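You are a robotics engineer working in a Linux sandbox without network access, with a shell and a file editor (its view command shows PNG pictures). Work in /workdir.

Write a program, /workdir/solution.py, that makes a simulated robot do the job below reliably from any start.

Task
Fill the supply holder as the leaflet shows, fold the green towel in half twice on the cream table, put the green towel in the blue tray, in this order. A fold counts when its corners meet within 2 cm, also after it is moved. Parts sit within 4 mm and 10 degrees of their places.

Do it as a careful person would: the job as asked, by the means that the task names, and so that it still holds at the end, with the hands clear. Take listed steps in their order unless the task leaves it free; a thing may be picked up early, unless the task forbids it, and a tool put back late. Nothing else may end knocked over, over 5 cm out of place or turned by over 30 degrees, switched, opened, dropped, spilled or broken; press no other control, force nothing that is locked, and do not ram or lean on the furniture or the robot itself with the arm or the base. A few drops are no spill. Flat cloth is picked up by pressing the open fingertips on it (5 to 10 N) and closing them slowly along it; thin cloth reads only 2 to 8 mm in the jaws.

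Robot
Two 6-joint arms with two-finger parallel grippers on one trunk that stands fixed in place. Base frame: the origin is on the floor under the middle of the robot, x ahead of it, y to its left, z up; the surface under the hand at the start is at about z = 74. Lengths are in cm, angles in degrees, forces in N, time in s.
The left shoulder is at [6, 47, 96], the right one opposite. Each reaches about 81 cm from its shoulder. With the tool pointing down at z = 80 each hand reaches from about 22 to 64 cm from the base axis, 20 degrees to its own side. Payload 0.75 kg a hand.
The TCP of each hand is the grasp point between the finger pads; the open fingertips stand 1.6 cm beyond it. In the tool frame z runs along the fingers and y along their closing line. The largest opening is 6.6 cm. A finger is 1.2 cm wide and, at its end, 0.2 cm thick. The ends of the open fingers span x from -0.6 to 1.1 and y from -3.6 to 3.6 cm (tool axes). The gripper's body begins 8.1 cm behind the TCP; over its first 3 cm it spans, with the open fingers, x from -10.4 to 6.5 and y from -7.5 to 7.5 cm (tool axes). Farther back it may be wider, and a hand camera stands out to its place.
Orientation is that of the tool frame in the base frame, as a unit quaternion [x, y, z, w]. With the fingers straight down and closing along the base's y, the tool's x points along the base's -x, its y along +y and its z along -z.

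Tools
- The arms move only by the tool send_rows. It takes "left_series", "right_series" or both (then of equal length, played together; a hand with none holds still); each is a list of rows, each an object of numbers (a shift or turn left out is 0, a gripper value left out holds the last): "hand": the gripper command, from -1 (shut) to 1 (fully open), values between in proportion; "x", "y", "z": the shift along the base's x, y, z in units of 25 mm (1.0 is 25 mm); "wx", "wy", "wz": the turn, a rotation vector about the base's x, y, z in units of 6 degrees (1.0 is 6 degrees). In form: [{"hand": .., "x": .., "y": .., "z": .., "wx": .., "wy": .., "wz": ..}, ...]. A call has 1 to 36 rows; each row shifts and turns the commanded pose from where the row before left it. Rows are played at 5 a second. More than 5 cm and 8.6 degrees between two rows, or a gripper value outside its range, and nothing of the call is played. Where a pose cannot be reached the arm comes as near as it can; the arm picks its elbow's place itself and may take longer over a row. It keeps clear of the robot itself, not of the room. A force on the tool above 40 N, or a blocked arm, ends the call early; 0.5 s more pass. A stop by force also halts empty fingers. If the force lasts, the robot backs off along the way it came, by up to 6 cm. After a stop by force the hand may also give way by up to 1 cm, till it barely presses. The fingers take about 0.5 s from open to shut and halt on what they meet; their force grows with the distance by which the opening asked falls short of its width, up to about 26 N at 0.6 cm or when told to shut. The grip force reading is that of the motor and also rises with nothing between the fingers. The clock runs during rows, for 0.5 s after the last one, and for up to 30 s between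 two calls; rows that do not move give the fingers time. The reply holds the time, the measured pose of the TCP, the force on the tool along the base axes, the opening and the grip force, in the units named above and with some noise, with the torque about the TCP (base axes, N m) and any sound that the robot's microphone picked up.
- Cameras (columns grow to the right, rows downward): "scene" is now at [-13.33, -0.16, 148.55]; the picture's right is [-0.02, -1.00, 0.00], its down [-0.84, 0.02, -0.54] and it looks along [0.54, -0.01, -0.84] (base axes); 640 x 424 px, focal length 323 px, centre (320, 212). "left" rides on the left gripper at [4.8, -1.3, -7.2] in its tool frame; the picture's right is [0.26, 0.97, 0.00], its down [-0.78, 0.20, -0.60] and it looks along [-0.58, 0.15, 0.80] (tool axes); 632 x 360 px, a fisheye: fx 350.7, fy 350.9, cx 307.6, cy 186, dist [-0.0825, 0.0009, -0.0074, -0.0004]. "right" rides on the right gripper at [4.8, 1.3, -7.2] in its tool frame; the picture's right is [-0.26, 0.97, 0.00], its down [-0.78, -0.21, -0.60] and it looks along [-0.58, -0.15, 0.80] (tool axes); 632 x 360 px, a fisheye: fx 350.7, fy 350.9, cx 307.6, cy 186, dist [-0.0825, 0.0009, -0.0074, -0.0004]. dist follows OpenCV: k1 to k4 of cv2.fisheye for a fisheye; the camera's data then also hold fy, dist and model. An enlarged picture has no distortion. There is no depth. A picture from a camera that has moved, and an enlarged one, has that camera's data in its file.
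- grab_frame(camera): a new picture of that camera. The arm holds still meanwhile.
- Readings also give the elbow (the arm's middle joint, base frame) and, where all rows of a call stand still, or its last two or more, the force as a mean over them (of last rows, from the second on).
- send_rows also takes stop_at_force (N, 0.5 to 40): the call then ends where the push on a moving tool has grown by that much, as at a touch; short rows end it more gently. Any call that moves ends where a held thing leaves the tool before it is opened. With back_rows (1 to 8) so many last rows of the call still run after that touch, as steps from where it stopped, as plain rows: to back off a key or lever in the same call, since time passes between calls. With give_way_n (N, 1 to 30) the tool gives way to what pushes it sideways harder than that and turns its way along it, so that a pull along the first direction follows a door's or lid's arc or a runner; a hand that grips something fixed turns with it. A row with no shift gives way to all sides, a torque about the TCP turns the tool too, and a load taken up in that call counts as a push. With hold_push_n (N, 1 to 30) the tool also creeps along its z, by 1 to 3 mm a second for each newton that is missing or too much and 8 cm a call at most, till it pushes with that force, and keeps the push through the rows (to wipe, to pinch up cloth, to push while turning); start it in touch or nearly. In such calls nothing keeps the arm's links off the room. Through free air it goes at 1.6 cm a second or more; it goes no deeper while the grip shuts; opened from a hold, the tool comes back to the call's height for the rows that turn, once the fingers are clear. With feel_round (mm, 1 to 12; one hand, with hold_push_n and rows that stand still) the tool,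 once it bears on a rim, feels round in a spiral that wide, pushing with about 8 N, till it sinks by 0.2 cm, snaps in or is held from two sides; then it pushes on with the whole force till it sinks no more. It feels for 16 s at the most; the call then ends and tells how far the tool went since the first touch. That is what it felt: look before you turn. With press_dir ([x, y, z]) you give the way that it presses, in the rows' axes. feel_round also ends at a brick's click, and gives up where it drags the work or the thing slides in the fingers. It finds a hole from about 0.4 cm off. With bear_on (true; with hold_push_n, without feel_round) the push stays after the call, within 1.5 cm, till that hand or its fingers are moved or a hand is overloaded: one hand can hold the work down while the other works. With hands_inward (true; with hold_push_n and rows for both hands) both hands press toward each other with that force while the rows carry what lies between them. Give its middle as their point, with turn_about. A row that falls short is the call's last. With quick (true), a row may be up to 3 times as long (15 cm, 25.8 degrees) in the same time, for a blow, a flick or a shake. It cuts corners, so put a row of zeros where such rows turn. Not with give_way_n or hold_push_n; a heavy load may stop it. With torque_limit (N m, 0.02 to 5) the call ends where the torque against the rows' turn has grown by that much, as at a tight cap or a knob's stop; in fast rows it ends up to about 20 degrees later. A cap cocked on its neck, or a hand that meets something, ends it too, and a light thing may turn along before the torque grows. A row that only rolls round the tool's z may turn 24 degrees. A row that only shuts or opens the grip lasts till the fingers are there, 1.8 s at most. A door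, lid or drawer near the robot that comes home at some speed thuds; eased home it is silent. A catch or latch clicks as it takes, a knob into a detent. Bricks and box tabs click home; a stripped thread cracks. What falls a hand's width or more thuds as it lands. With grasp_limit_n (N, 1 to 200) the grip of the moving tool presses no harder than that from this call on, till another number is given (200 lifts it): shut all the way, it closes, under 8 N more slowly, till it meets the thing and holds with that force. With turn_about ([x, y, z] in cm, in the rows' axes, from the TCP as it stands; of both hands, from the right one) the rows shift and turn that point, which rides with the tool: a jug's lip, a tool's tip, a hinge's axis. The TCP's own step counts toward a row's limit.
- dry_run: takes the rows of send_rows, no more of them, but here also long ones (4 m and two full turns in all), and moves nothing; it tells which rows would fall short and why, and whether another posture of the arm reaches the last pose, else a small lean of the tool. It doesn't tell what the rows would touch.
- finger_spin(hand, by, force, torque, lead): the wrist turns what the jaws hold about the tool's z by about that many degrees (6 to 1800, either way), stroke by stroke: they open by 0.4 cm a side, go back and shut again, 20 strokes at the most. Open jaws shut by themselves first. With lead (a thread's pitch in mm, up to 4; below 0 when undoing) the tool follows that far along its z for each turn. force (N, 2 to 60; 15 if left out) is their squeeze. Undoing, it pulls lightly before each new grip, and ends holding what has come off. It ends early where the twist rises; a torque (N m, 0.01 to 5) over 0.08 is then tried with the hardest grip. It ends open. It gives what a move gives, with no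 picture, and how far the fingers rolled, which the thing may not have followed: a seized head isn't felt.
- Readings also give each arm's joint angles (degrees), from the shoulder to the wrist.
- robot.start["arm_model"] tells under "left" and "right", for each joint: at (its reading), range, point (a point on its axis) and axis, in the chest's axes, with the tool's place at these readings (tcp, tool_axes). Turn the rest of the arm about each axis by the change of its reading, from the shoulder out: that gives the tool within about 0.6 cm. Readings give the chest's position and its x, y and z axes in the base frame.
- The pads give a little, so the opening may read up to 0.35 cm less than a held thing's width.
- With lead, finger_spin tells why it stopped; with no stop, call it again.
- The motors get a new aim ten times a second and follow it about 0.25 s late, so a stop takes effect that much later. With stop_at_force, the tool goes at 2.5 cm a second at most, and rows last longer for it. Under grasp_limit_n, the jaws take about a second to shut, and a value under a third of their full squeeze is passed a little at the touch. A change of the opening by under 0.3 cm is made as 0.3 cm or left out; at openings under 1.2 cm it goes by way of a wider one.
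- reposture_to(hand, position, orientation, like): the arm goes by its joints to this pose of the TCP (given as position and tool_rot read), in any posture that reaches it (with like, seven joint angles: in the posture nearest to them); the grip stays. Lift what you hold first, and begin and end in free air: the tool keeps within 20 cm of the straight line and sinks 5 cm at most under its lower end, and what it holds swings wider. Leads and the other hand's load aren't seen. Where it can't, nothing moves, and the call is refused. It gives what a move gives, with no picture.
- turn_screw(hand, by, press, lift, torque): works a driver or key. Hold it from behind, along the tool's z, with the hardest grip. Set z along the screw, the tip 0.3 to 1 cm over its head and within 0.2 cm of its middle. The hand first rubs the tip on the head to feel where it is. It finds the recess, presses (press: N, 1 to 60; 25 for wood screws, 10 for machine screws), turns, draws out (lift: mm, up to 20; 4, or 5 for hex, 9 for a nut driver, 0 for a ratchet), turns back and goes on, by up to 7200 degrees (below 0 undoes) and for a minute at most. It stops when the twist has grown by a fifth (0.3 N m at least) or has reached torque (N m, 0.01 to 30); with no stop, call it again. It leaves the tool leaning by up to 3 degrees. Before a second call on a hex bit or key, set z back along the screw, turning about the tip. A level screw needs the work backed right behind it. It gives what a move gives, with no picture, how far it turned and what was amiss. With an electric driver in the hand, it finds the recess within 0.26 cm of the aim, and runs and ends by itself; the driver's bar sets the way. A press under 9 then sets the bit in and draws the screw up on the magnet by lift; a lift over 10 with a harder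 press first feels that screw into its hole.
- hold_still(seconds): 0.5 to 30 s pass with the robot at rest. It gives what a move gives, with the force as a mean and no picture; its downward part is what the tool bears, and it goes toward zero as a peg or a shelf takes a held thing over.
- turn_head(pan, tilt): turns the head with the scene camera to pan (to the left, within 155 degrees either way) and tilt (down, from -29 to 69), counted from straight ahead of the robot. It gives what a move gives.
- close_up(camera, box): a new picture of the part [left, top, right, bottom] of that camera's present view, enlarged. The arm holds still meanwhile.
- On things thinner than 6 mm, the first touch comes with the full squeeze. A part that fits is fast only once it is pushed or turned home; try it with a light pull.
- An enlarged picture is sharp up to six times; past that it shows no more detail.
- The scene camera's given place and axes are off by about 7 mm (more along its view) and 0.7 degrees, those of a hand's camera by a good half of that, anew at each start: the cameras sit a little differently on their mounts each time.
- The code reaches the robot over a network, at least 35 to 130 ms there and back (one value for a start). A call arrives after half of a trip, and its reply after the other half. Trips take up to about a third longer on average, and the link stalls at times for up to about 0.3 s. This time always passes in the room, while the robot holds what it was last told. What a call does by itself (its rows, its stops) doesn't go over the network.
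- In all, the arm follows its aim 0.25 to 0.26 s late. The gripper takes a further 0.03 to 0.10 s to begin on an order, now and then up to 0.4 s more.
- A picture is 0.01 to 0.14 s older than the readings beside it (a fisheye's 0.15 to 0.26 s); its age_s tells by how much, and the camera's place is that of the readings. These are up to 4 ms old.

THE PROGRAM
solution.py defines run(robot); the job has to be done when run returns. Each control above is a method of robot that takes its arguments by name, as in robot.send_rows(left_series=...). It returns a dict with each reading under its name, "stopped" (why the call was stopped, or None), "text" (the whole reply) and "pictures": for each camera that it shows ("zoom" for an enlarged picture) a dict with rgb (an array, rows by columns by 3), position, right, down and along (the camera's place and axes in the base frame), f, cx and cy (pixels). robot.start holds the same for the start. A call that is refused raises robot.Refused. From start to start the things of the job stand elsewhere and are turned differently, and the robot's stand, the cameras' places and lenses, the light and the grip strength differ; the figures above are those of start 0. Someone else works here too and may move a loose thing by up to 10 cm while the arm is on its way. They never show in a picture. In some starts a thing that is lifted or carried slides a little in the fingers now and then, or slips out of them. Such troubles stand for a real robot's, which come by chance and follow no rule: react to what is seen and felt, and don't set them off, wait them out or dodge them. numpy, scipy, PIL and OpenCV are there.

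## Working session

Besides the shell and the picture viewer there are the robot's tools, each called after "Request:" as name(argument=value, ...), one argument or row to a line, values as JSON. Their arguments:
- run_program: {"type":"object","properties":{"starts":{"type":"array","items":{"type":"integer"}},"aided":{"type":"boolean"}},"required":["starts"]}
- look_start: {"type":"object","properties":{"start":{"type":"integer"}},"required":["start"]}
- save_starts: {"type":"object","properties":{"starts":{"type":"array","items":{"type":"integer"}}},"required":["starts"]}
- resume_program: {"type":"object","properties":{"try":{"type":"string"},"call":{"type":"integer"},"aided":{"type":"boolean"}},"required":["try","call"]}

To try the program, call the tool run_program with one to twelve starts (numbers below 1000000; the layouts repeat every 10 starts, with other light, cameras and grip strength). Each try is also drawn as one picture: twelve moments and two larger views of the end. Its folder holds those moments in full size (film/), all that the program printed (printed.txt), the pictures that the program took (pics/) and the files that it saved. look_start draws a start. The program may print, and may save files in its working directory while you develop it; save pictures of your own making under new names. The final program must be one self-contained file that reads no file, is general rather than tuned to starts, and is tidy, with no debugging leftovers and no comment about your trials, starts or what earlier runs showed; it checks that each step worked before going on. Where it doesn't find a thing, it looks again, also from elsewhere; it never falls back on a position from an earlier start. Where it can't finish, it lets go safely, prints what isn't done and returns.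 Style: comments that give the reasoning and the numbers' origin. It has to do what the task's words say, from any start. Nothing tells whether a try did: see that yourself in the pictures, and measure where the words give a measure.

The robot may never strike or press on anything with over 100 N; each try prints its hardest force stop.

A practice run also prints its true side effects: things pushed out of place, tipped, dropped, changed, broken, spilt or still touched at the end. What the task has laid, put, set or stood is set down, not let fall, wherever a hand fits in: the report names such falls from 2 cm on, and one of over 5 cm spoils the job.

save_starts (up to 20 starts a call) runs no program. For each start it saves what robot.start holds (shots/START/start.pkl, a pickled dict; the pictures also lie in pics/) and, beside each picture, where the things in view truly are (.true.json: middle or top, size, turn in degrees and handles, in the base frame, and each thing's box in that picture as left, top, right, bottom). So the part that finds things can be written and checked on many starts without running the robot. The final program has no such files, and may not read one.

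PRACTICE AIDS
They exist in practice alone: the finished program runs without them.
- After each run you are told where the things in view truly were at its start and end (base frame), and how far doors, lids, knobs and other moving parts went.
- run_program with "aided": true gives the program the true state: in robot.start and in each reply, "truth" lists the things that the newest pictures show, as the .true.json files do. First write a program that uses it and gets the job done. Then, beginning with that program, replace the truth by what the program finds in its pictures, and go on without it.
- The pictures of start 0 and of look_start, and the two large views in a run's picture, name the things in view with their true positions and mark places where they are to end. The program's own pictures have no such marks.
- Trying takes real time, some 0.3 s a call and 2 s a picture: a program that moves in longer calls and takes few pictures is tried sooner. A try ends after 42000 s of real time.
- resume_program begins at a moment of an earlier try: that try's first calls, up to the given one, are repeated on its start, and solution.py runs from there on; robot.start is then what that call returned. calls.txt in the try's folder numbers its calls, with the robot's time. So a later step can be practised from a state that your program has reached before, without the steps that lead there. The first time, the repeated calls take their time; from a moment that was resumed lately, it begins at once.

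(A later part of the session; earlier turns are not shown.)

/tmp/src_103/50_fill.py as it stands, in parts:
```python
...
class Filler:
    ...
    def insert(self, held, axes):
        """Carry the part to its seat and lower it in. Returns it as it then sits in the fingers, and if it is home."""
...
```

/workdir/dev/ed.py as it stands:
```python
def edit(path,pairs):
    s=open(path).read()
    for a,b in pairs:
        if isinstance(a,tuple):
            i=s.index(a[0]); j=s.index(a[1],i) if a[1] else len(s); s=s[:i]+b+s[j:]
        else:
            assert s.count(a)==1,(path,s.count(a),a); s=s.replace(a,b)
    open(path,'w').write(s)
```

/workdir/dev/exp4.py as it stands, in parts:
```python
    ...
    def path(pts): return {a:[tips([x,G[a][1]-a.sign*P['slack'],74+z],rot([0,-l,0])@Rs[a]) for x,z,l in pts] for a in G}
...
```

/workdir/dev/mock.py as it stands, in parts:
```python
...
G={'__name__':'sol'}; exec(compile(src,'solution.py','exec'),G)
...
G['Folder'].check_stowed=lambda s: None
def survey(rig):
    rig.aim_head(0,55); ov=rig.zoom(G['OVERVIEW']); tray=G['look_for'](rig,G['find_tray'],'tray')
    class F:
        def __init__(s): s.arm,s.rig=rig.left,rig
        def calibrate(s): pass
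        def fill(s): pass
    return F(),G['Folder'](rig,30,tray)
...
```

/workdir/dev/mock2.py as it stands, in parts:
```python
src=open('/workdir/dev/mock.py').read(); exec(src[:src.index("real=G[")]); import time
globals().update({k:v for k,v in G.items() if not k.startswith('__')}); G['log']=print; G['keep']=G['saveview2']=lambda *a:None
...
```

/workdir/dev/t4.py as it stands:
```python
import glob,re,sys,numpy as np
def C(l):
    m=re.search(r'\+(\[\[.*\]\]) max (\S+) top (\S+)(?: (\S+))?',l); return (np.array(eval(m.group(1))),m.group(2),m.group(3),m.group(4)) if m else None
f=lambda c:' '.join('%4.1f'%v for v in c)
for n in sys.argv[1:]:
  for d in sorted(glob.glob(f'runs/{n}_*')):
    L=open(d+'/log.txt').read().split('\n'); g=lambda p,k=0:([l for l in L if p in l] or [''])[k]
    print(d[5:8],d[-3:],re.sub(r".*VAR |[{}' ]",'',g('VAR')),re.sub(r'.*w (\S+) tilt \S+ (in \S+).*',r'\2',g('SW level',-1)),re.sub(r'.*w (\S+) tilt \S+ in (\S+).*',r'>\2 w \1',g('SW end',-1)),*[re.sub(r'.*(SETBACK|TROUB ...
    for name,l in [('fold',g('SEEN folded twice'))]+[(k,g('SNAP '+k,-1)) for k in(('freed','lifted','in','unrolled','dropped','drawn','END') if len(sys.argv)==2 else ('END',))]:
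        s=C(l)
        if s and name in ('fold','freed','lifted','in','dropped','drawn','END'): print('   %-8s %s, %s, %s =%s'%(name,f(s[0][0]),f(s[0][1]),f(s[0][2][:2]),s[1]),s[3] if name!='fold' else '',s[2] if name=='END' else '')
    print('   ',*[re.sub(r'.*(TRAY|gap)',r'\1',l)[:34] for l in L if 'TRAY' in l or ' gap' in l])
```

```bash
cd /workdir && python3 - <<'E'
import sys; sys.path.insert(0,'dev')
from ed import edit
edit('dev/mock.py',[("def survey(rig):","""_mt=G['Folder'].move_tray
def mt(s,goal,*a,**k):
    s.see_tray=lambda:goal
    return _mt(s,goal,*a,**k)
G['Folder'].move_tray=mt
def survey(rig):""")])
E
python3 dev/mock.py; tail -22 /tmp/mock/log.txt | cut -c1-170
```

```text
All done.
mock ok, calls 170
[3]   carried [(array([ 0., -0.,  0.]), 0.6), (array([-0., -0.,  0.]), 0.6)]
[3]   guided 35.89553795480125 0.0 [0.5, -0.2, -0.6]
[3] SNAP lifted 7 [0.0, 0.0, 0.0]+[[0.0, 0.0, 0.0], [0.0, 0.0, 0.0], [0.0, 0.0, 0.0]] max 0.0 top 75 0.6 [ 51.17 -17.4   81.  ]
[3]   carried [(array([ 0., -0.,  0.]), 0.6), (array([-0.,  0.,  0.]), 0.6)]
[3]   guided 3.9999999999999956 0.0 [0.5, -0.2, -0.6]
[3] SNAP in 8 [0.0, 0.0, 0.0]+[[0.0, 0.0, 0.0], [0.0, 0.0, 0.0], [0.0, 0.0, 0.0]] max 0.0 top 75 0.6 [ 52.53 -51.27  77.  ]
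[3] SNAP dropped 9 [0.0, 0.0, 0.0]+[[0.0, 0.0, 0.0], [0.0, 0.0, 0.0], [0.0, 0.0, 0.0]] max 0.0 top 75 2.5 [ 52.85 -59.26  87.  ]
[3] SNAP pulled 10 [0.0, 0.0, 0.0]+[[0.0, 0.0, 0.0], [0.0, 0.0, 0.0], [0.0, 0.0, 0.0]] max 0.0 top 75 2.5 [ 52.85 -59.26  87.  ]
[3]   guided 5.999999999999993 0.0 [0.5, -0.2, -0.6]
[3] SNAP left 11 [0.0, 0.0, 0.0]+[[0.0, 0.0, 0.0], [0.0, 0.0, 0.0], [0.0, 0.0, 0.0]] max 0.0 top 75 2.5 [ 52.85 -59.26  87.  ]
[3] SNAP pressed 12 [0.0, 0.0, 0.0]+[[0.0, 0.0, 0.0], [0.0, 0.0, 0.0], [0.0, 0.0, 0.0]] max 0.0 top 75 6.6 [ 51.71 -30.79  76.  ]
[3] slid [  0.5  -12.49   0.  ] [ 0.02 -0.6   1.6 ] [0.0, -0.1, -0.3] None
[3] SNAP drawn 13 [0.0, 0.0, 0.0]+[[0.0, 0.0, 0.0], [0.0, 0.0, 0.0], [0.0, 0.0, 0.0]] max 0.0 top 75 6.6 [ 28.  -50.   98.4]
[3]   patpoint [-55.6  -12.41   0.4 ] [-40.53 -50.14 -74.  ]
[3] SNAP patted 14 [0.0, 0.0, 0.0]+[[0.0, 0.0, 0.0], [0.0, 0.0, 0.0], [0.0, 0.0, 0.0]] max 0.0 top 75 6.6 [ 28.  -50.   98.4]
[3]   tray grip 0.6 0.2 [ 0.   -9.85  1.7 ] [0.0, -0.1, -0.3]
[3]   tray led 0.6 [ 0.   -9.85  1.7 ] [-0.  0. -0.] [0.0, -0.1, -0.3] None
[3] SNAP led 15 [0.0, 0.0, 0.0]+[[0.0, 0.0, 0.0], [0.0, 0.0, 0.0], [0.0, 0.0, 0.0]] max 0.0 top 75 0.6 [ 46.02 -44.47  75.7 ]
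[3]   true tray {'name': 'blue tray', 'centre': [45, -33, 75]}
[3] TRAYMOVE [0. 0. 0.] 0.0 {'name': 'blue tray', 'centre': [45, -33, 75]}
[3] SNAP END 16 [0.0, 0.0, 0.0]+[[0.0, 0.0, 0.0], [0.0, 0.0, 0.0], [0.0, 0.0, 0.0]] max 0.0 top 75 2.4 [ 25.  -50.  106.4]
[3] TRAY [0 0] [-45.  33.]
```

Request:
run_program(
  starts=[460,461,462,463,464,465,466,467],
  aided=true,
)

```text
start 460: the program ran to its end; ended at 281 s after 221 calls; force stops 0; side effects: none; picture: runs/104_start460/film.png
truly, at the start (base frame, cm): green wire spool middle [43.4, 43.1, 75.5], turned -92.0 degrees; red wire spool middle [40.3, 54.5, 75.5], turned -176.0 degrees; black wire spool middle [36.3, 27.5, 75.5], turned -26.0 degrees; glue bottle middle [49.8, 50.3, 77.9], turned -51.0 degrees; blue fuse jar middle [36.3, 34.7, 76.1], turned -118.0 degrees; yellow grease pot middle [34.6, 42.6, 75.6], turned 12.0 degrees; green towel middle [42.1, 2.2, 74.1], its own corners [[26.1, 21.8, 74.1], [29.5, -18.2, 74.1], [57.2, -16.9, 74.1], [53.8, 23.0, 74.1]], 100% lying open; cream table top [60.0, 1.5, 74.0], turned -90.0 degrees; towel tray top [45.0, -33.0, 74.4], turned -90.0 degrees; leaflet middle [75.4, 29.7, 87.3], turned -102.0 degrees; blue tray middle [45.0, -33.0, 75.7], turned -90.0 degrees
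truly, at the end (base frame, cm): green wire spool middle [43.4, 43.1, 75.5], turned -92.0 degrees; red wire spool middle [40.3, 54.5, 75.5], turned -176.0 degrees; black wire spool middle [36.3, 27.5, 75.5], turned -26.0 degrees; glue bottle middle [49.8, 50.3, 77.9], turned -51.0 degrees; blue fuse jar middle [36.3, 34.7, 76.1], turned -118.0 degrees; yellow grease pot middle [34.6, 42.6, 75.6], turned 12.0 degrees; green towel middle [40.4, -31.5, 75.0], its own corners [[32.7, -37.3, 78.3], [32.9, -36.4, 78.1], [32.9, -37.9, 76.7], [32.5, -36.9, 77.9]], 25% lying open; cream table top [60.0, 1.5, 74.0], turned -90.0 degrees; towel tray top [45.2, -32.5, 74.4], turned -91.0 degrees; blue tray middle [45.2, -32.5, 75.7], turned -91.0 degrees
All done.

start 461: the program ran to its end; ended at 336 s after 245 calls; force stops 0; side effects: none; picture: runs/104_start461/film.png
truly, at the start (base frame, cm): green wire spool middle [42.2, 47.9, 75.5], turned -106.0 degrees; red wire spool middle [43.5, 39.5, 75.5], turned 169.0 degrees; black wire spool middle [41.1, 29.8, 75.5], turned 156.0 degrees; glue bottle middle [32.7, 34.9, 77.9], turned -107.0 degrees; blue fuse jar middle [29.2, 43.0, 76.1], turned 176.0 degrees; yellow grease pot middle [32.2, 53.2, 75.6], turned 138.0 degrees; green towel middle [50.4, 0.6, 74.1], its own corners [[35.0, 20.6, 74.1], [37.2, -19.4, 74.1], [64.9, -19.0, 74.1], [62.7, 21.1, 74.1]], 100% lying open; cream table top [60.0, 1.5, 74.0], turned -90.0 degrees; towel tray top [45.0, -33.0, 74.4], turned -90.0 degrees; blue tray middle [45.0, -33.0, 75.7], turned -90.0 degrees; leaflet middle [76.0, 32.2, 87.3], turned -95.0 degrees
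truly, at the end (base frame, cm): green wire spool middle [42.2, 47.9, 75.5], turned -106.0 degrees; red wire spool middle [43.5, 39.5, 75.5], turned 169.0 degrees; black wire spool middle [41.1, 29.8, 75.5], turned 156.0 degrees; glue bottle middle [32.7, 34.9, 77.9], turned -107.0 degrees; blue fuse jar middle [29.2, 43.0, 76.1], turned 176.0 degrees; yellow grease pot middle [32.2, 53.2, 75.6], turned 138.0 degrees; green towel middle [44.2, -8.1, 75.2], its own corners [[38.6, -0.6, 74.2], [38.9, -1.1, 74.4], [38.3, -2.2, 74.8], [38.6, -2.0, 74.1]], 15% lying open; cream table top [60.0, 1.5, 74.0], turned -90.0 degrees; towel tray top [45.3, -32.6, 74.4], turned -91.0 degrees; blue tray middle [45.3, -32.6, 75.7], turned -91.0 degrees
Setback: the arm does not get through with the towel.
Setback: the arm does not get through with the towel.
Setback: the arm does not get through with the towel.
Stopped: the arm does not get through with the towel. Not done: put it in the tray.

start 462: the program ran to its end; ended at 309 s after 223 calls; force stops 0; side effects: none; picture: runs/104_start462/film.png
truly, at the start (base frame, cm): green wire spool middle [55.9, 51.4, 75.5], turned 69.0 degrees; red wire spool middle [49.5, 28.3, 75.5], turned -66.0 degrees; black wire spool middle [38.4, 42.5, 75.5], turned -151.0 degrees; glue bottle middle [38.4, 33.8, 77.9], turned 66.0 degrees; blue fuse jar middle [33.7, 53.8, 76.1], turned 80.0 degrees; yellow grease pot middle [43.2, 53.1, 75.6], turned -28.0 degrees; green towel middle [51.9, 0.5, 74.1], its own corners [[34.6, 18.9, 74.1], [40.8, -20.7, 74.1], [68.3, -17.5, 74.1], [62.1, 22.1, 74.1]], 100% lying open; cream table top [65.0, 1.5, 74.0], turned -90.0 degrees; towel tray top [50.0, -33.0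, 74.4], turned -90.0 degrees; leaflet middle [80.6, 33.0, 87.3], turned -103.0 degrees
truly, at the end (base frame, cm): green wire spool middle [55.9, 51.4, 75.5], turned 69.0 degrees; red wire spool middle [49.5, 28.3, 75.5], turned -66.0 degrees; black wire spool middle [38.4, 42.5, 75.5], turned -151.0 degrees; glue bottle middle [38.4, 33.8, 77.9], turned 66.0 degrees; blue fuse jar middle [33.7, 53.8, 76.1], turned 80.0 degrees; yellow grease pot middle [43.2, 53.1, 75.6], turned -28.0 degrees; green towel middle [42.6, -7.5, 74.8], its own corners [[37.9, 2.7, 74.3], [37.9, 2.1, 74.5], [37.8, 1.6, 75.3], [38.3, 1.3, 74.1]], 24% lying open; cream table top [65.0, 1.5, 74.0], turned -90.0 degrees; towel tray top [50.0, -32.5, 74.4], turned -91.0 degrees; blue tray middle [50.0, -32.5, 75.7], turned -91.0 degrees
Setback: the arm does not get through with the towel.
Setback: the arm does not get through with the towel.
Stopped: the towel does not lie folded twice: it measures 15 by 15 cm. Not done: put it in the tray.

start 463: the program ran to its end; ended at 286 s after 220 calls; force stops 0; side effects: none; picture: runs/104_start463/film.png
truly, at the start (base frame, cm): green wire spool middle [32.6, 54.3, 75.5], turned -175.0 degrees; red wire spool middle [37.7, 35.2, 75.5], turned -91.0 degrees; black wire spool middle [39.2, 27.8, 75.5], turned 89.0 degrees; glue bottle middle [47.2, 51.1, 77.9], turned -42.0 degrees; blue fuse jar middle [44.4, 42.1, 76.1], turned -132.0 degrees; yellow grease pot middle [30.3, 42.2, 75.6], turned -99.0 degrees; green towel middle [46.2, -1.3, 74.1], its own corners [[30.3, 18.3, 74.1], [33.5, -21.7, 74.1], [61.2, -20.5, 74.1], [58.0, 19.5, 74.1]], 100% lying open; cream table top [60.0, 1.5, 74.0],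 turned -90.0 degrees; towel tray top [45.0, -33.0, 74.4], turned -90.0 degrees; blue tray middle [45.0, -33.0, 75.7], turned -90.0 degrees; leaflet middle [75.8, 21.1, 87.3], turned -91.0 degrees
truly, at the end (base frame, cm): green wire spool middle [32.6, 54.3, 75.5], turned -175.0 degrees; red wire spool middle [37.7, 35.2, 75.5], turned -91.0 degrees; black wire spool middle [39.2, 27.8, 75.5], turned 89.0 degrees; glue bottle middle [47.2, 51.1, 77.9], turned -42.0 degrees; blue fuse jar middle [44.4, 42.1, 76.1], turned -132.0 degrees; yellow grease pot middle [30.3, 42.2, 75.6], turned -99.0 degrees; green towel middle [41.6, -31.8, 74.8], its own corners [[32.4, -37.1, 77.0], [32.5, -36.5, 77.1], [33.7, -38.4, 75.3], [32.4, -37.3, 74.5]], 27% lying open; cream table top [60.0, 1.5, 74.0], turned -90.0 degrees; towel tray top [45.1, -32.4, 74.4], turned -91.0 degrees; blue tray middle [45.1, -32.4, 75.7], turned -91.0 degrees
All done.

start 464: the program ran to its end; ended at 327 s after 245 calls; force stops 0; side effects: none; picture: runs/104_start464/film.png
truly, at the start (base frame, cm): green wire spool middle [44.1, 29.9, 75.5], turned 84.0 degrees; red wire spool middle [34.8, 27.6, 75.5], turned 148.0 degrees; black wire spool middle [34.0, 43.8, 75.5], turned 72.0 degrees; glue bottle middle [42.9, 53.7, 77.9], turned -149.0 degrees; blue fuse jar middle [55.1, 51.4, 76.1], turned 86.0 degrees; yellow grease pot middle [30.4, 36.1, 75.6], turned 148.0 degrees; green towel middle [47.6, -1.1, 74.1], its own corners [[31.8, 18.6, 74.1], [34.8, -21.4, 74.1], [62.5, -20.4, 74.1], [59.5, 19.6, 74.1]], 100% lying open; cream table top [60.0, 1.5, 74.0], turned -90.0 degrees; towel tray top [45.0, -33.0, 74.4], turned -90.0 degrees; blue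 tray middle [45.0, -33.0, 75.7], turned -90.0 degrees
truly, at the end (base frame, cm): green wire spool middle [44.1, 29.9, 75.5], turned 84.0 degrees; red wire spool middle [34.8, 27.6, 75.5], turned 148.0 degrees; black wire spool middle [34.0, 43.8, 75.5], turned 72.0 degrees; glue bottle middle [42.9, 53.7, 77.9], turned -149.0 degrees; blue fuse jar middle [55.1, 51.4, 76.1], turned 86.0 degrees; yellow grease pot middle [30.4, 36.1, 75.6], turned 148.0 degrees; green towel middle [41.7, -9.9, 74.6], its own corners [[39.0, 0.8, 74.3], [39.2, 0.6, 74.4], [38.2, -0.7, 74.6], [39.0, -0.5, 74.1]], 26% lying open; cream table top [60.0, 1.5, 74.0], turned -90.0 degrees; towel tray top [45.0, -32.5, 74.4], turned -91.0 degrees; blue tray middle [45.0, -32.5, 75.7], turned -91.0 degrees
Setback: the arm does not get through with the towel.
Setback: the arm does not get through with the towel.
Setback: the arm does not get through with the towel.
Stopped: the arm does not get through with the towel. Not done: put it in the tray.

start 465: the program ran to its end; ended at 294 s after 220 calls; force stops 0; side effects: none; picture: runs/104_start465/film.png
truly, at the start (base frame, cm): green wire spool middle [48.8, 53.8, 75.5], turned -96.0 degrees; red wire spool middle [43.6, 30.4, 75.5], turned 112.0 degrees; black wire spool middle [36.6, 29.2, 75.5], turned -179.0 degrees; glue bottle middle [39.0, 47.2, 77.9], turned -130.0 degrees; blue fuse jar middle [27.7, 30.0, 76.1], turned -71.0 degrees; yellow grease pot middle [38.2, 39.0, 75.6], turned 31.0 degrees; green towel middle [50.7, 0.0, 74.1], its own corners [[35.8, 20.4, 74.1], [37.0, -19.7, 74.1], [64.7, -19.9, 74.1], [63.5, 20.2, 74.1]], 100% lying open; cream table top [60.0, 1.5, 74.0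], turned -90.0 degrees; towel tray top [45.0, -33.0, 74.4], turned -90.0 degrees; leaflet middle [80.8, 35.4, 87.3], turned -95.0 degrees; blue tray middle [45.0, -33.0, 75.7], turned -90.0 degrees
truly, at the end (base frame, cm): green wire spool middle [48.8, 53.8, 75.5], turned -96.0 degrees; red wire spool middle [43.6, 30.4, 75.5], turned 112.0 degrees; black wire spool middle [36.6, 29.2, 75.5], turned -179.0 degrees; glue bottle middle [39.0, 47.2, 77.9], turned -130.0 degrees; blue fuse jar middle [27.7, 30.0, 76.1], turned -71.0 degrees; yellow grease pot middle [38.2, 39.0, 75.6], turned 31.0 degrees; green towel middle [41.7, -32.5, 74.8], its own corners [[32.4, -38.7, 76.7], [32.5, -37.6, 76.8], [33.1, -38.4, 75.8], [32.4, -38.1, 76.2]], 26% lying open; cream table top [60.0, 1.5, 74.0], turned -90.0 degrees; towel tray top [45.1, -32.5, 74.4], turned -91.0 degrees; blue tray middle [45.1, -32.5, 75.7], turned -91.0 degrees
All done.

start 466: the program ran to its end; ended at 286 s after 223 calls; force stops 0; side effects: none; picture: runs/104_start466/film.png
truly, at the start (base frame, cm): green wire spool middle [37.6, 50.0, 75.5], turned 9.0 degrees; red wire spool middle [33.7, 41.1, 75.5], turned 110.0 degrees; black wire spool middle [39.0, 30.3, 75.5], turned -22.0 degrees; glue bottle middle [30.3, 33.9, 77.9], turned 122.0 degrees; blue fuse jar middle [26.6, 51.7, 76.1], turned -160.0 degrees; yellow grease pot middle [26.2, 41.6, 75.6], turned 119.0 degrees; green towel middle [43.9, 1.6, 74.1], its own corners [[30.1, 22.7, 74.1], [29.3, -17.4, 74.1], [57.0, -19.0, 74.1], [57.8, 21.1, 74.1]], 100% lying open; cream table top [55.0, 1.5, 74.0], turned -90.0 degrees; towel tray top [40.0, -33.0, 74.4], turned -90.0 degrees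; blue tray middle [40.0, -33.0, 75.7], turned -90.0 degrees; leaflet middle [71.9, 22.1, 87.3], turned -93.0 degrees
truly, at the end (base frame, cm): green wire spool middle [37.6, 50.0, 75.5], turned 9.0 degrees; red wire spool middle [33.7, 41.1, 75.5], turned 110.0 degrees; black wire spool middle [39.0, 30.3, 75.5], turned -22.0 degrees; glue bottle middle [30.3, 33.9, 77.9], turned 122.0 degrees; blue fuse jar middle [26.6, 51.7, 76.1], turned -160.0 degrees; yellow grease pot middle [26.2, 41.6, 75.6], turned 119.0 degrees; green towel middle [36.1, -32.4, 74.9], its own corners [[27.3, -36.7, 78.1], [27.4, -37.5, 76.9], [28.1, -38.9, 75.5], [27.2, -36.5, 76.8]], 26% lying open; cream table top [55.0, 1.5, 74.0], turned -90.0 degrees; towel tray top [39.8, -32.7, 74.4], turned -91.0 degrees; blue tray middle [39.8, -32.7, 75.7], turned -91.0 degrees
All done.

start 467: the program ran to its end; ended at 308 s after 221 calls; force stops 0; side effects: none; picture: runs/104_start467/film.png
truly, at the start (base frame, cm): green wire spool middle [46.6, 47.4, 75.5], turned 171.0 degrees; red wire spool middle [42.5, 29.0, 75.5], turned -100.0 degrees; black wire spool middle [51.5, 30.7, 75.5], turned -166.0 degrees; glue bottle middle [49.1, 37.0, 77.9], turned -175.0 degrees; blue fuse jar middle [42.7, 37.4, 76.1], turned 32.0 degrees; yellow grease pot middle [62.8, 51.9, 75.6], turned 32.0 degrees; green towel middle [52.9, -1.1, 74.1], its own corners [[37.3, 18.7, 74.1], [40.0, -21.3, 74.1], [67.6, -20.5, 74.1], [65.0, 19.5, 74.1]], 100% lying open; cream table top [70.0, 1.5, 74.0], turned -90.0 degrees; towel tray top [55.0, -33.0, 74.4], turned -90.0 degrees; blue tray middle [55.0, -33.0, 75.7], turned -90.0 degrees
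truly, at the end (base frame, cm): green wire spool middle [46.6, 47.4, 75.5], turned 171.0 degrees; red wire spool middle [42.5, 29.0, 75.5], turned -100.0 degrees; black wire spool middle [51.5, 30.7, 75.5], turned -166.0 degrees; glue bottle middle [49.1, 37.0, 77.9], turned -175.0 degrees; blue fuse jar middle [42.7, 37.4, 76.1], turned 32.0 degrees; yellow grease pot middle [62.8, 51.9, 75.6], turned 32.0 degrees; green towel middle [52.1, -32.2, 74.8], its own corners [[42.7, -37.8, 76.6], [42.8, -37.1, 76.6], [43.7, -38.5, 75.5], [42.7, -37.2, 76.2]], 27% lying open; cream table top [70.0, 1.5, 74.0], turned -90.0 degrees; towel tray top [55.5, -32.2, 74.4], turned -92.0 degrees
All done.
```

```bash
cd /workdir; sed -n '/SNAP LET/,$p' runs/104_start460/log.txt | cut -c1-230; grep -A3 SHORT runs/104_start46[124]/log.txt | cut -c1-420 | head -30; grep -h VAR runs/104_*/log.txt
```

```text
[355] SNAP LET 6 [34.7, -1.2, 74.2]+[[0.0, -0.2, 0.2], [-0.3, -0.7, 1.3], [0.1, -1.3, -0.1]] max 1.6 top 76.2 0.0 [ 38.26 -21.35  89.25]
[356]   before pat [35.59 -1.91 74.  ] [34.7, -1.2, 74.2]+[[0.0, -0.2, 0.2], [-0.3, -0.7, 1.3], [0.1, -1.3, -0.1]] max 1.6 top 76.2
[367]    pat [0.2  0.22 0.65] [-4.2, -6.1, 9.2]
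[368] REC pat 4 0.0 [34.8, -1.0, 74.1]+[[0.1, -0.2, 0.1], [-0.2, -0.5, 0.2], [0.1, -1.3, -0.1]] max 1.3 top 76.2
[375] SEEN folded twice [15.   20.15] [ 34.4   0.   32.8 -20.3  47.2 -20.6  48.6  -0.8] [34.7, -1.2, 74.2]+[[0.0, -0.1, 0.2], [-0.3, -0.6, 0.9], [0.1, -1.3, -0.1]] max 1.3 top 76.2
[378]   new towel 0.0
[393] SNAP pressed 8 [34.7, -1.1, 74.2]+[[0.1, -0.2, 0.2], [-0.3, -0.6, 0.9], [0.1, -1.3, -0.1]] max 1.3 top 76.2 6.59 [ 40.67 -10.35  74.55]
[417] slid [-0.6 10.9  0. ] [0.65 0.2  0.53] [-4.7, -10.7, 8.8] None
[425] SEEN folded twice [14.9 20.2] [ 33.7  10.6  33.4 -10.   47.5  -9.   47.8  10.6] [34.2, 9.4, 74.2]+[[0.0, -0.2, 0.2], [-0.3, -0.7, 0.9], [0.2, -1.3, -0.1]] max 1.3 top 76.2
[429]  thing Tray [-0.52 -0.38 -0.34  0.03  0.02 -0.13] 0.84 54
[432]  thing Tray [ 0.13 -0.12 -0.13  0.03  0.01  0.03] 0.7 46
[432]   new tray 0.0
[434]   tray grip 0.26 26.0 [-0.   -9.73  1.73] [0.5, -0.5, 4.7]
[440]   tray led 0.26 [ 0.34 -9.59  2.03] [-1.98  1.07  0.3 ] [-2.0, -3.3, 0.3] None
[441] SNAP led 12 [34.2, 9.4, 74.2]+[[0.0, -0.2, 0.2], [-0.3, -0.7, 0.9], [0.2, -1.3, -0.1]] max 1.3 top 76.2 0.26 [ 30.96 -27.34  76.03]
[441]   true tray {'name': 'blue tray', 'centre': [40.9, -28.2, 75.9], 'size': [20.0, 26.0, 3.5], 'yaw': 179.0, 'tilt': 1, 'foot_top_z': [74.0, 77.8]}
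[445] TRAYMOVE [0.1  0.36 0.  ] 0.19911052354544267 {'name': 'blue tray', 'centre': [40.9, -28.2, 75.7], 'size': [20.0, 26.0, 3.5], 'yaw': 179.0, 'tilt': 0, 'foot_top_z': [74.0, 77.5]}
[446] SEEN folded twice [14.9 20.1] [ 33.7  10.6  33.4 -10.   47.5  -9.   47.8  10.6] [34.2, 9.4, 74.2]+[[0.0, -0.2, 0.2], [-0.3, -0.7, 0.9], [0.2, -1.3, -0.1]] max 1.3 top 76.2
[458]   guide [ 0.18 -0.21  0.78] [-4.7, 5.1, 10.5]
[478]   new towel 0.0
[494]   level [(array([40.97, -7.66, 74.4 ]), array([ 4.5 , -0.63, -0.27]), [-8.6, -7.5, 16.9], [-0.41, 0.16, -0.09])]
[494]   SW level w 5.31 tilt 4.5 in 4.48 out -0.81 F 7.5 16.9 T 0.41
[495] REC level 5 5.31 [34.4, 9.2, 74.3]+[[0.0, -0.2, 0.1], [-0.3, -0.7, 1.0], [0.2, -1.4, -0.2]] max 1.5 top 76.2
[519]   shut [(array([42.02, -4.97, 74.44]), 1.02, array([ 7.85, -1.17, -0.92]))]
[519]   SW end w 1.02 tilt 7.9 in 5.03 out 4.02 F 7.5 16.3 T -0.18
[520] REC shut 6 1.02 [34.4, 9.0, 74.3]+[[0.0, -0.1, 0.2], [-0.3, -0.6, 0.9], [0.2, -1.3, -0.2]] max 1.4 top 77.2
[521] SNAP freed 14 [34.4, 9.0, 74.3]+[[0.0, -0.1, 0.2], [-0.3, -0.6, 0.9], [0.2, -1.3, -0.2]] max 1.4 top 77.2 1.02 [42.02 -4.97 74.44]
[521]   start 9.13053243390707 11.930541968159709 [-2.4, 3.6, 10.0]
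[532]   carried [(array([-1.39, -0.06, -2.01]), 0.8), (array([0.8 , 0.37, 0.06]), 0.0)]
[532]   guided 15.22619629213704 0.05912621935682694 [-3.7, 5.0, 7.0]
[532] SNAP lifted 15 [35.5, 3.6, 74.3]+[[0.0, -0.2, 0.1], [-0.3, -0.6, 0.9], [0.1, -1.4, -0.2]] max 1.4 top 81.5 0.8 [40.58 -7.08 78.98]
[553]   carried [(array([-0.06,  0.41,  0.87]), 0.8), (array([-0.07, -0.08,  0.37]), 0.0)]
[553]   guided 3.925500474854509 0.3688976938051809 [-13.2, 16.1, 5.3]
[554] SNAP in 16 [34.3, -7.5, 74.2]+[[0.0, -0.2, 0.2], [0.0, -0.3, 0.4], [0.3, -1.3, -0.1]] max 1.3 top 80.0 0.8 [ 41.96 -19.41  77.89]
[570] SNAP dropped 17 [34.3, -7.5, 74.2]+[[0.0, -0.2, 0.2], [-0.2, -0.8, 0.4], [0.3, -1.3, -0.1]] max 1.3 top 78.8 2.5 [ 42.05 -27.61  86.85]
[578] SNAP left 18 [34.1, -6.8, 74.3]+[[0.0, -0.2, 0.1], [-0.4, -1.1, 0.3], [0.4, -1.3, -0.2]] max 1.4 top 78.7 2.5 [ 42.19 -27.61  87.1 ]
[606] SNAP pressed 19 [34.5, -6.1, 74.2]+[[0.2, -0.2, 0.2], [-0.4, -1.2, 0.8], [0.3, -1.3, -0.1]] max 1.5 top 78.6 6.56 [ 42.06 -19.3   74.96]
[636] slid [  0.04 -12.5   -0.  ] [0.29 0.53 0.57] [2.0, 4.8, 11.1] None
[643] SNAP drawn 20 [36.0, -16.4, 78.5]+[[0.9, -0.2, -0.3], [-0.5, -0.2, -1.8], [0.5, 0.2, -0.4]] max 2.1 top 78.5 6.59 [ 28.32 -50.78  98.15]
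[644]   patpoint [-9.52 -3.27  0.4 ] [-10.52  -5.38   2.7 ]
[644]   before pat [ 37.61 -17.59  74.4 ] [36.0, -16.4, 78.5]+[[0.9, -0.2, -0.3], [-0.5, -0.2, -1.8], [0.5, 0.2, -0.4]] max 2.1 top 78.5
[657]    pat [0.31 0.16 0.63] [-3.2, -4.6, 9.7]
[658] REC pat 7 0.0 [35.9, -16.4, 77.9]+[[1.0, -0.2, -0.1], [-0.3, -0.2, -1.6], [0.5, 0.2, -0.3]] max 2.0 top 78.2
[666] SNAP patted 21 [35.9, -16.4, 78.1]+[[1.0, -0.2, -0.1], [-0.4, -0.2, -1.5], [0.5, 0.2, -0.3]] max 2.0 top 78.1 0.0 [ 28.08 -49.51  99.27]
[671]  thing Tray [-0.04  0.19  0.08 -0.34 -0.06  0.11] 0.92 59
[673]  thing Tray [-0.03  0.11  0.08 -0.08 -0.01  0.02] 0.93 45
[674]   new tray 0.0
[677]   tray grip 0.26 25.9 [-0.06 -9.83  1.77] [0.2, 0.2, 6.6]
[701]   tray led 0.26 [-0.01 -9.35  1.93] [ 0.82  1.6  -0.4 ] [-7.1, 1.0, 8.5] None
[702] SNAP led 24 [32.7, -37.3, 78.3]+[[0.2, 0.9, -0.2], [0.2, -0.6, -1.6], [-0.2, 0.4, -0.4]] max 2.1 top 78.3 0.26 [ 45.33 -41.25  75.93]
[702]   true tray {'name': 'blue tray', 'centre': [45.2, -32.5, 75.7], 'size': [20.0, 26.0, 3.5], 'yaw': -91.0, 'tilt': 0, 'foot_top_z': [74.0, 77.5]}
[707] TRAYMOVE [0.51 0.49 0.  ] -1.461254656209411 {'name': 'blue tray', 'centre': [45.2, -32.5, 75.7], 'size': [20.0, 26.0, 3.5], 'yaw': -91.0, 'tilt': 0, 'foot_top_z': [74.0, 77.5]}
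[709] SNAP END 25 [32.7, -37.3, 78.3]+[[0.2, 0.9, -0.2], [0.2, -0.6, -1.6], [-0.2, 0.4, -0.4]] max 2.1 top 78.3 2.37 [ 25.2  -50.25 106.63]
[709] TRAY [0.2 0.5] [-12.5  -4.8]
[713] STOWED 1.0 [17.9  15.86]
runs/104_start461/log.txt:[551]   SHORT [('right', array([41.59, -8.83, 76.92]), array([41.73, -4.41, 78.6 , 41.68, -6.57, 82.59])), ('left', array([41.52,  2.35, 76.16]), array([40.03,  5.84, 76.18, 39.92,  0.85, 76.18]))] None t: 228.7
runs/104_start461/log.txt-left_position: [42.64, 2.4, 75.99]
runs/104_start461/log.txt-left_tool_rot: [-0.048, 0.972, -0.23, -0.001]
runs/104_start461/log.txt-left_force: [-5.5, 13.9, 13.1]
--
runs/104_start461/log.txt:[560]   SHORT [('right', array([41.74, -8.84, 76.9 ]), array([41.68, -6.57, 82.59])), ('left', array([41.56,  2.22, 76.24]), array([39.92,  0.85, 76.18]))] stopped in row 4 (right hand): the arm was blocked (hand on the other  t: 229.9
runs/104_start461/log.txt-left_position: [42.68, 2.27, 76.07]
runs/104_start461/log.txt-left_tool_rot: [-0.051, 0.972, -0.23, -0.002]
runs/104_start461/log.txt-left_force: [0.8, -0.7, 0.8]
--
runs/104_start461/log.txt:[680]   SHORT [('right', array([ 43.51, -12.76,  76.91]), array([43.32, -7.17, 78.6 , 43.14, -9.33, 82.59])), ('left', array([43.46, -1.47, 76.21]), array([41.99,  1.66, 76.2 , 41.55, -3.32, 76.2 ]))] None t: 263.0
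runs/104_start461/log.txt-left_position: [44.56, -1.41, 76.05]
runs/104_start461/log.txt-left_tool_rot: [-0.042, 0.972, -0.23, 0.015]
runs/104_start461/log.txt-left_force: [-7.3, 17.0, 14.0]
--
runs/104_start461/log.txt:[692]   SHORT [('right', array([ 44.  , -13.12,  77.52]), array([43.14, -9.33, 82.59])), ('left', array([44.02, -1.93, 76.76]), array([41.55, -3.32, 76.2 ]))] stopped in row 5 (right hand): the arm was blocked (hand on the other  t: 264.5
runs/104_start461/log.txt-left_position: [45.12, -1.86, 76.6]
runs/104_start461/log.txt-left_tool_rot: [-0.05, 0.97, -0.236, 0.021]
runs/104_start461/log.txt-left_force: [1.7, -3.3, -0.7]
--
runs/104_start461/log.txt:[807]   SHORT [('right', array([ 45.75, -13.58,  79.94]), array([ 46.15, -10.89,  78.6 ,  46.03, -13.05,  82.59])), ('left', array([43.9 , -7.76, 76.42]), array([43.65, -3.3 , 76.39, 43.34, -8.29, 76.39]))] None t: 298.8
runs/104_start461/log.txt-left_position: [44.97, -7.67, 76.23]
runs/104_start461/log.txt-left_tool_rot: [-0.012, 0.968, -0.232, 0.098]
runs/104_start461/log.txt-left_force: [-7.0, 10.9, 10.4]
--
runs/104_start461/log.txt:[814]   SHORT [('right', array([ 45.6 , -13.99,  80.08]), array([ 46.03, -13.05,  82.59])), ('left', array([43.67, -8.26, 76.56]), array([43.34, -8.29, 76.39]))] None t: 299.8
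runs/104_start461/log.txt-left_position: [44.74, -8.17, 76.38]
runs/104_start461/log.txt-left_tool_rot: [-0.015, 0.968, -0.234, 0.093]
runs/104_start461/log.txt-left_force: [-5.6, 10.8, 10.2]
--
[0] VAR {'gx': 6.3, 'pin': 4.6, 'lean': 35, 'pull': 0, 'stay': 0, 'slack': 0, 'draw': 12.5, 'in': 5.3}
[0] VAR {'gx': 6.3, 'pin': 5.4, 'lean': 20, 'pull': 0, 'stay': 0, 'slack': 0, 'draw': 12.5, 'in': 5.3}
[0] VAR {'gx': 4, 'pin': 5.4, 'lean': 20, 'pull': 0, 'stay': 1, 'slack': 0, 'draw': 12.5, 'in': 5.3}
[0] VAR {'gx': 4, 'pin': 4.6, 'lean': 20, 'pull': 0, 'stay': 1, 'slack': 0, 'draw': 12.5, 'in': 5.3}
[0] VAR {'gx': 4, 'pin': 5.4, 'lean': 35, 'pull': 0, 'stay': 0, 'slack': 0, 'draw': 12.5, 'in': 5.3}
[0] VAR {'gx': 4, 'pin': 4.6, 'lean': 20, 'pull': 0, 'stay': 1, 'slack': 0, 'draw': 12.5, 'in': 5.3}
[0] VAR {'gx': 4, 'pin': 4.6, 'lean': 35, 'pull': 2, 'stay': 0, 'slack': 0, 'draw': 12.5, 'in': 5.3}
[0] VAR {'gx': 6.3, 'pin': 5.4, 'lean': 35, 'pull': 0, 'stay': 0, 'slack': 0, 'draw': 12.5, 'in': 5.3}
```

```bash
cd /workdir && python3 dev/t4.py 104; cd runs/104_start460 && python3 ../../mont.py /tmp/m.jpg 3 0.8 k014.jpg k015.jpg k016.jpg k017.jpg k018.jpg k019.jpg k020.jpg k021.jpg k025.jpg; cat ../../mont.py
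```

```text
104 460 gx:6.3,pin:4.6,lean:35,pull:0,stay:0,slack:0,draw:12.5,in:5.3 in 4.48 >5.03 w 1.02
   fold      0.0 -0.1  0.2, -0.3 -0.6  0.9,  0.1 -1.3 =1.3  
   freed     0.0 -0.1  0.2, -0.3 -0.6  0.9,  0.2 -1.3 =1.4 1.02 
   lifted    0.0 -0.2  0.1, -0.3 -0.6  0.9,  0.1 -1.4 =1.4 0.8 
   in        0.0 -0.2  0.2,  0.0 -0.3  0.4,  0.3 -1.3 =1.3 0.8 
   dropped   0.0 -0.2  0.2, -0.2 -0.8  0.4,  0.3 -1.3 =1.3 2.5 
   drawn     0.9 -0.2 -0.3, -0.5 -0.2 -1.8,  0.5  0.2 =2.1 6.59 
   END       0.2  0.9 -0.2,  0.2 -0.6 -1.6, -0.2  0.4 =2.1 2.37 78.3
    TRAYMOVE [0.1  0.36 0.  ] 0.199110 TRAYMOVE [0.51 0.49 0.  ] -1.46125 TRAY [0.2 0.5] [-12.5  -4.8]
104 461 gx:6.3,pin:5.4,lean:20,pull:0,stay:0,slack:0,draw:12.5,in:5.3 in 5.47 >5.34 w 0.85 SETBACK the arm does not get through with the towel SETBACK the arm does not get through with the towel SETBACK the arm does not get through with the towel TROUBLE the arm does not get through with the towel
   fold      0.4 -0.4  0.2,  0.2 -0.8  0.6,  0.1 -1.4 =1.4  
   freed     0.3 -0.5  0.3,  0.0 -1.1  0.5, -0.2 -1.4 =1.4 0.85 
    TRAYMOVE [0.45 0.54 0.  ] -0.08908 TRAYMOVE [0.3  0.42 0.  ] -1.48073
104 462 gx:4,pin:5.4,lean:20,pull:0,stay:1,slack:0,draw:12.5,in:5.3 in 5.63 >5.73 w 0.66 SETBACK the arm does not get through with the towel SETBACK the arm does not get through with the towel TROUBLE the towel does not lie folded twice: it measures 15 by 15 cm
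   fold      0.0 -0.7  0.3,  0.2 -1.0  1.2,  0.4 -1.4 =1.6  
   freed     0.1 -0.7  0.3,  0.1 -1.1  0.7,  0.5 -1.4 =1.5 0.66 
    TRAYMOVE [0.31 0.05 0.  ] -0.32631 TRAYMOVE [0.06 0.45 0.  ] -1.15097
104 463 gx:4,pin:4.6,lean:20,pull:0,stay:1,slack:0,draw:12.5,in:5.3 in 4.56 >5.0 w 1.14
   fold     -0.1 -0.3  0.2, -0.4 -0.9  1.1,  0.1 -1.4 =1.5  
   freed    -0.1 -0.4  0.1, -0.4 -1.0  0.5,  0.2 -1.4 =1.5 1.14 
   lifted   -0.1 -0.4  0.1, -0.4 -0.8  0.1,  0.3 -1.3 =1.4 0.99 
   in        0.1 -0.3  0.1, -0.2 -0.8  0.2,  0.3 -1.3 =1.4 0.99 
   dropped   0.0 -0.3  0.1, -0.2 -0.8  0.2,  0.3 -1.3 =1.4 2.51 
   drawn     0.5 -0.2  0.0, -1.5 -1.3 -2.4, -0.2 -0.1 =3.3 6.54 
   END       0.1  0.6  0.1,  1.3 -1.3 -1.7,  0.0 -0.2 =2.9 2.43 77.1
    TRAYMOVE [-0.02  0.39  0.  ] 0.257 TRAYMOVE [0.45 0.55 0.  ] -1.53789 TRAY [0.1 0.6] [-12.7  -4.7]
104 464 gx:4,pin:5.4,lean:35,pull:0,stay:0,slack:0,draw:12.5,in:5.3 in 5.62 >5.46 w 0.69 SETBACK the arm does not get through with the towel SETBACK the arm does not get through with the towel SETBACK the arm does not get through with the towel TROUBLE the arm does not get through with the towel
   fold      0.1  0.0  0.2,  0.1 -0.5  1.1,  0.1 -1.5 =1.5  
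   freed     0.2 -0.2  0.2, -0.7 -1.7  0.2,  0.2 -1.2 =1.8 0.69 
    TRAYMOVE [0.03 0.62 0.  ] 0.174811 TRAYMOVE [0.07 0.48 0.  ] -1.11432
104 465 gx:4,pin:4.6,lean:20,pull:0,stay:1,slack:0,draw:12.5,in:5.3 in 4.78 >5.3 w 0.99
   fold      0.9  0.1  0.2,  0.7 -0.4  1.0,  0.2 -1.3 =1.6  
   freed     0.8  0.0  0.3,  0.6 -0.5  0.7,  0.3 -1.3 =1.5 0.99 
   lifted    0.8  0.2  0.3,  0.6 -0.3  0.7,  0.3 -1.2 =1.6 0.31 
   in        1.0  0.2  0.3,  0.7 -0.3  0.6,  0.5 -1.2 =1.6 0.31 
   dropped   1.0  0.1  0.3,  0.7 -0.3  0.6,  0.5 -1.2 =1.5 2.51 
   drawn     1.1 -0.1  0.0,  0.4 -0.9 -1.0,  0.5  0.0 =1.5 6.6 
   END       0.1  1.1  0.1,  0.7  0.3 -0.9,  0.0  0.6 =1.4 2.36 77.0
    TRAYMOVE [0.38 0.71 0.  ] 1.540183 TRAYMOVE [0.38 0.47 0.  ] -1.04735 TRAY [0.1 0.5] [-12.7  -6.2]
104 466 gx:4,pin:4.6,lean:35,pull:2,stay:0,slack:0,draw:12.5,in:5.3 in 4.6 >5.01 w 0.76
   fold     -0.2 -0.6  0.3,  0.1 -1.0  0.9, -0.1 -1.3 =1.3  
   freed    -0.1 -0.7  0.1,  0.1 -1.0  0.6,  0.1 -1.3 =1.3 0.76 
   lifted   -0.1 -0.6  0.0,  0.1 -0.9  0.4,  0.1 -1.3 =1.4 0.73 
   in        0.0 -0.7  0.0,  0.3 -0.9  0.4,  0.3 -1.2 =1.3 0.34 
   dropped   0.0 -0.6  0.0,  0.3 -0.8  0.4,  0.3 -1.2 =1.3 2.53 
   drawn    -0.8  0.1 -1.3, -2.0 -0.7 -2.9,  0.1  0.2 =3.6 6.54 
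   END       0.1 -0.8 -1.2,  0.8 -2.2 -2.6, -0.1  0.2 =3.5 2.35 78.1
    TRAYMOVE [-0.02  0.26  0.  ] 0.360 TRAYMOVE [0.12 0.23 0.  ] -0.78911 TRAY [-0.2  0.3] [-12.5  -4. ]
104 467 gx:6.3,pin:5.4,lean:35,pull:0,stay:0,slack:0,draw:12.5,in:5.3 in 5.37 >5.59 w 0.8
   fold      0.3 -0.6  0.3,  0.4 -0.9  1.0,  0.2 -1.2 =1.4  
   freed     0.3 -0.6  0.3,  0.4 -0.9  1.0,  0.2 -1.3 =1.4 0.8 
   lifted    0.3 -0.6  0.3,  0.5 -0.7  0.7,  0.2 -1.2 =1.2 0.4 
   in        0.4 -0.4  0.3,  0.8  0.0  0.4,  0.5 -1.1 =1.2 0.4 
   dropped   0.4 -0.4  0.3,  0.8 -0.1  0.4,  0.5 -1.1 =1.2 2.48 
   drawn     0.6 -0.3 -0.3, -0.6 -1.0 -1.5,  0.6  0.0 =1.9 6.56 
   END       0.1  0.7  0.0,  1.0 -0.7 -1.1,  0.0  0.6 =2.0 2.44 77.4
    TRAYMOVE [0.05 0.82 0.  ] -0.49950 TRAYMOVE [0.93 0.63 0.  ] -2.33805 TRAY [-55.  33.] [ 42.7 -37.8]
import sys
from PIL import Image, ImageDraw
def mont(files,out,cols=2,scale=1.0,label=True):
    ims=[Image.open(f).convert('RGB') for f in files]
    ims=[i.resize((int(i.width*scale),int(i.height*scale)),Image.LANCZOS) for i in ims]
    w=max(i.width for i in ims);h=max(i.height for i in ims)
    rows=(len(ims)+cols-1)//cols
    m=Image.new('RGB',(w*cols,h*rows))
    for k,i in enumerate(ims):
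        if label: ImageDraw.Draw(i).text((3,3),'/'.join(files[k].replace('/pics','').split('/')[-2:]),fill=(255,0,255))
        m.paste(i,(k%cols*w,k//cols*h))
    m.save(out)
if __name__=='__main__':
    mont(sys.argv[4:],sys.argv[1],int(sys.argv[2]),float(sys.argv[3]))
```

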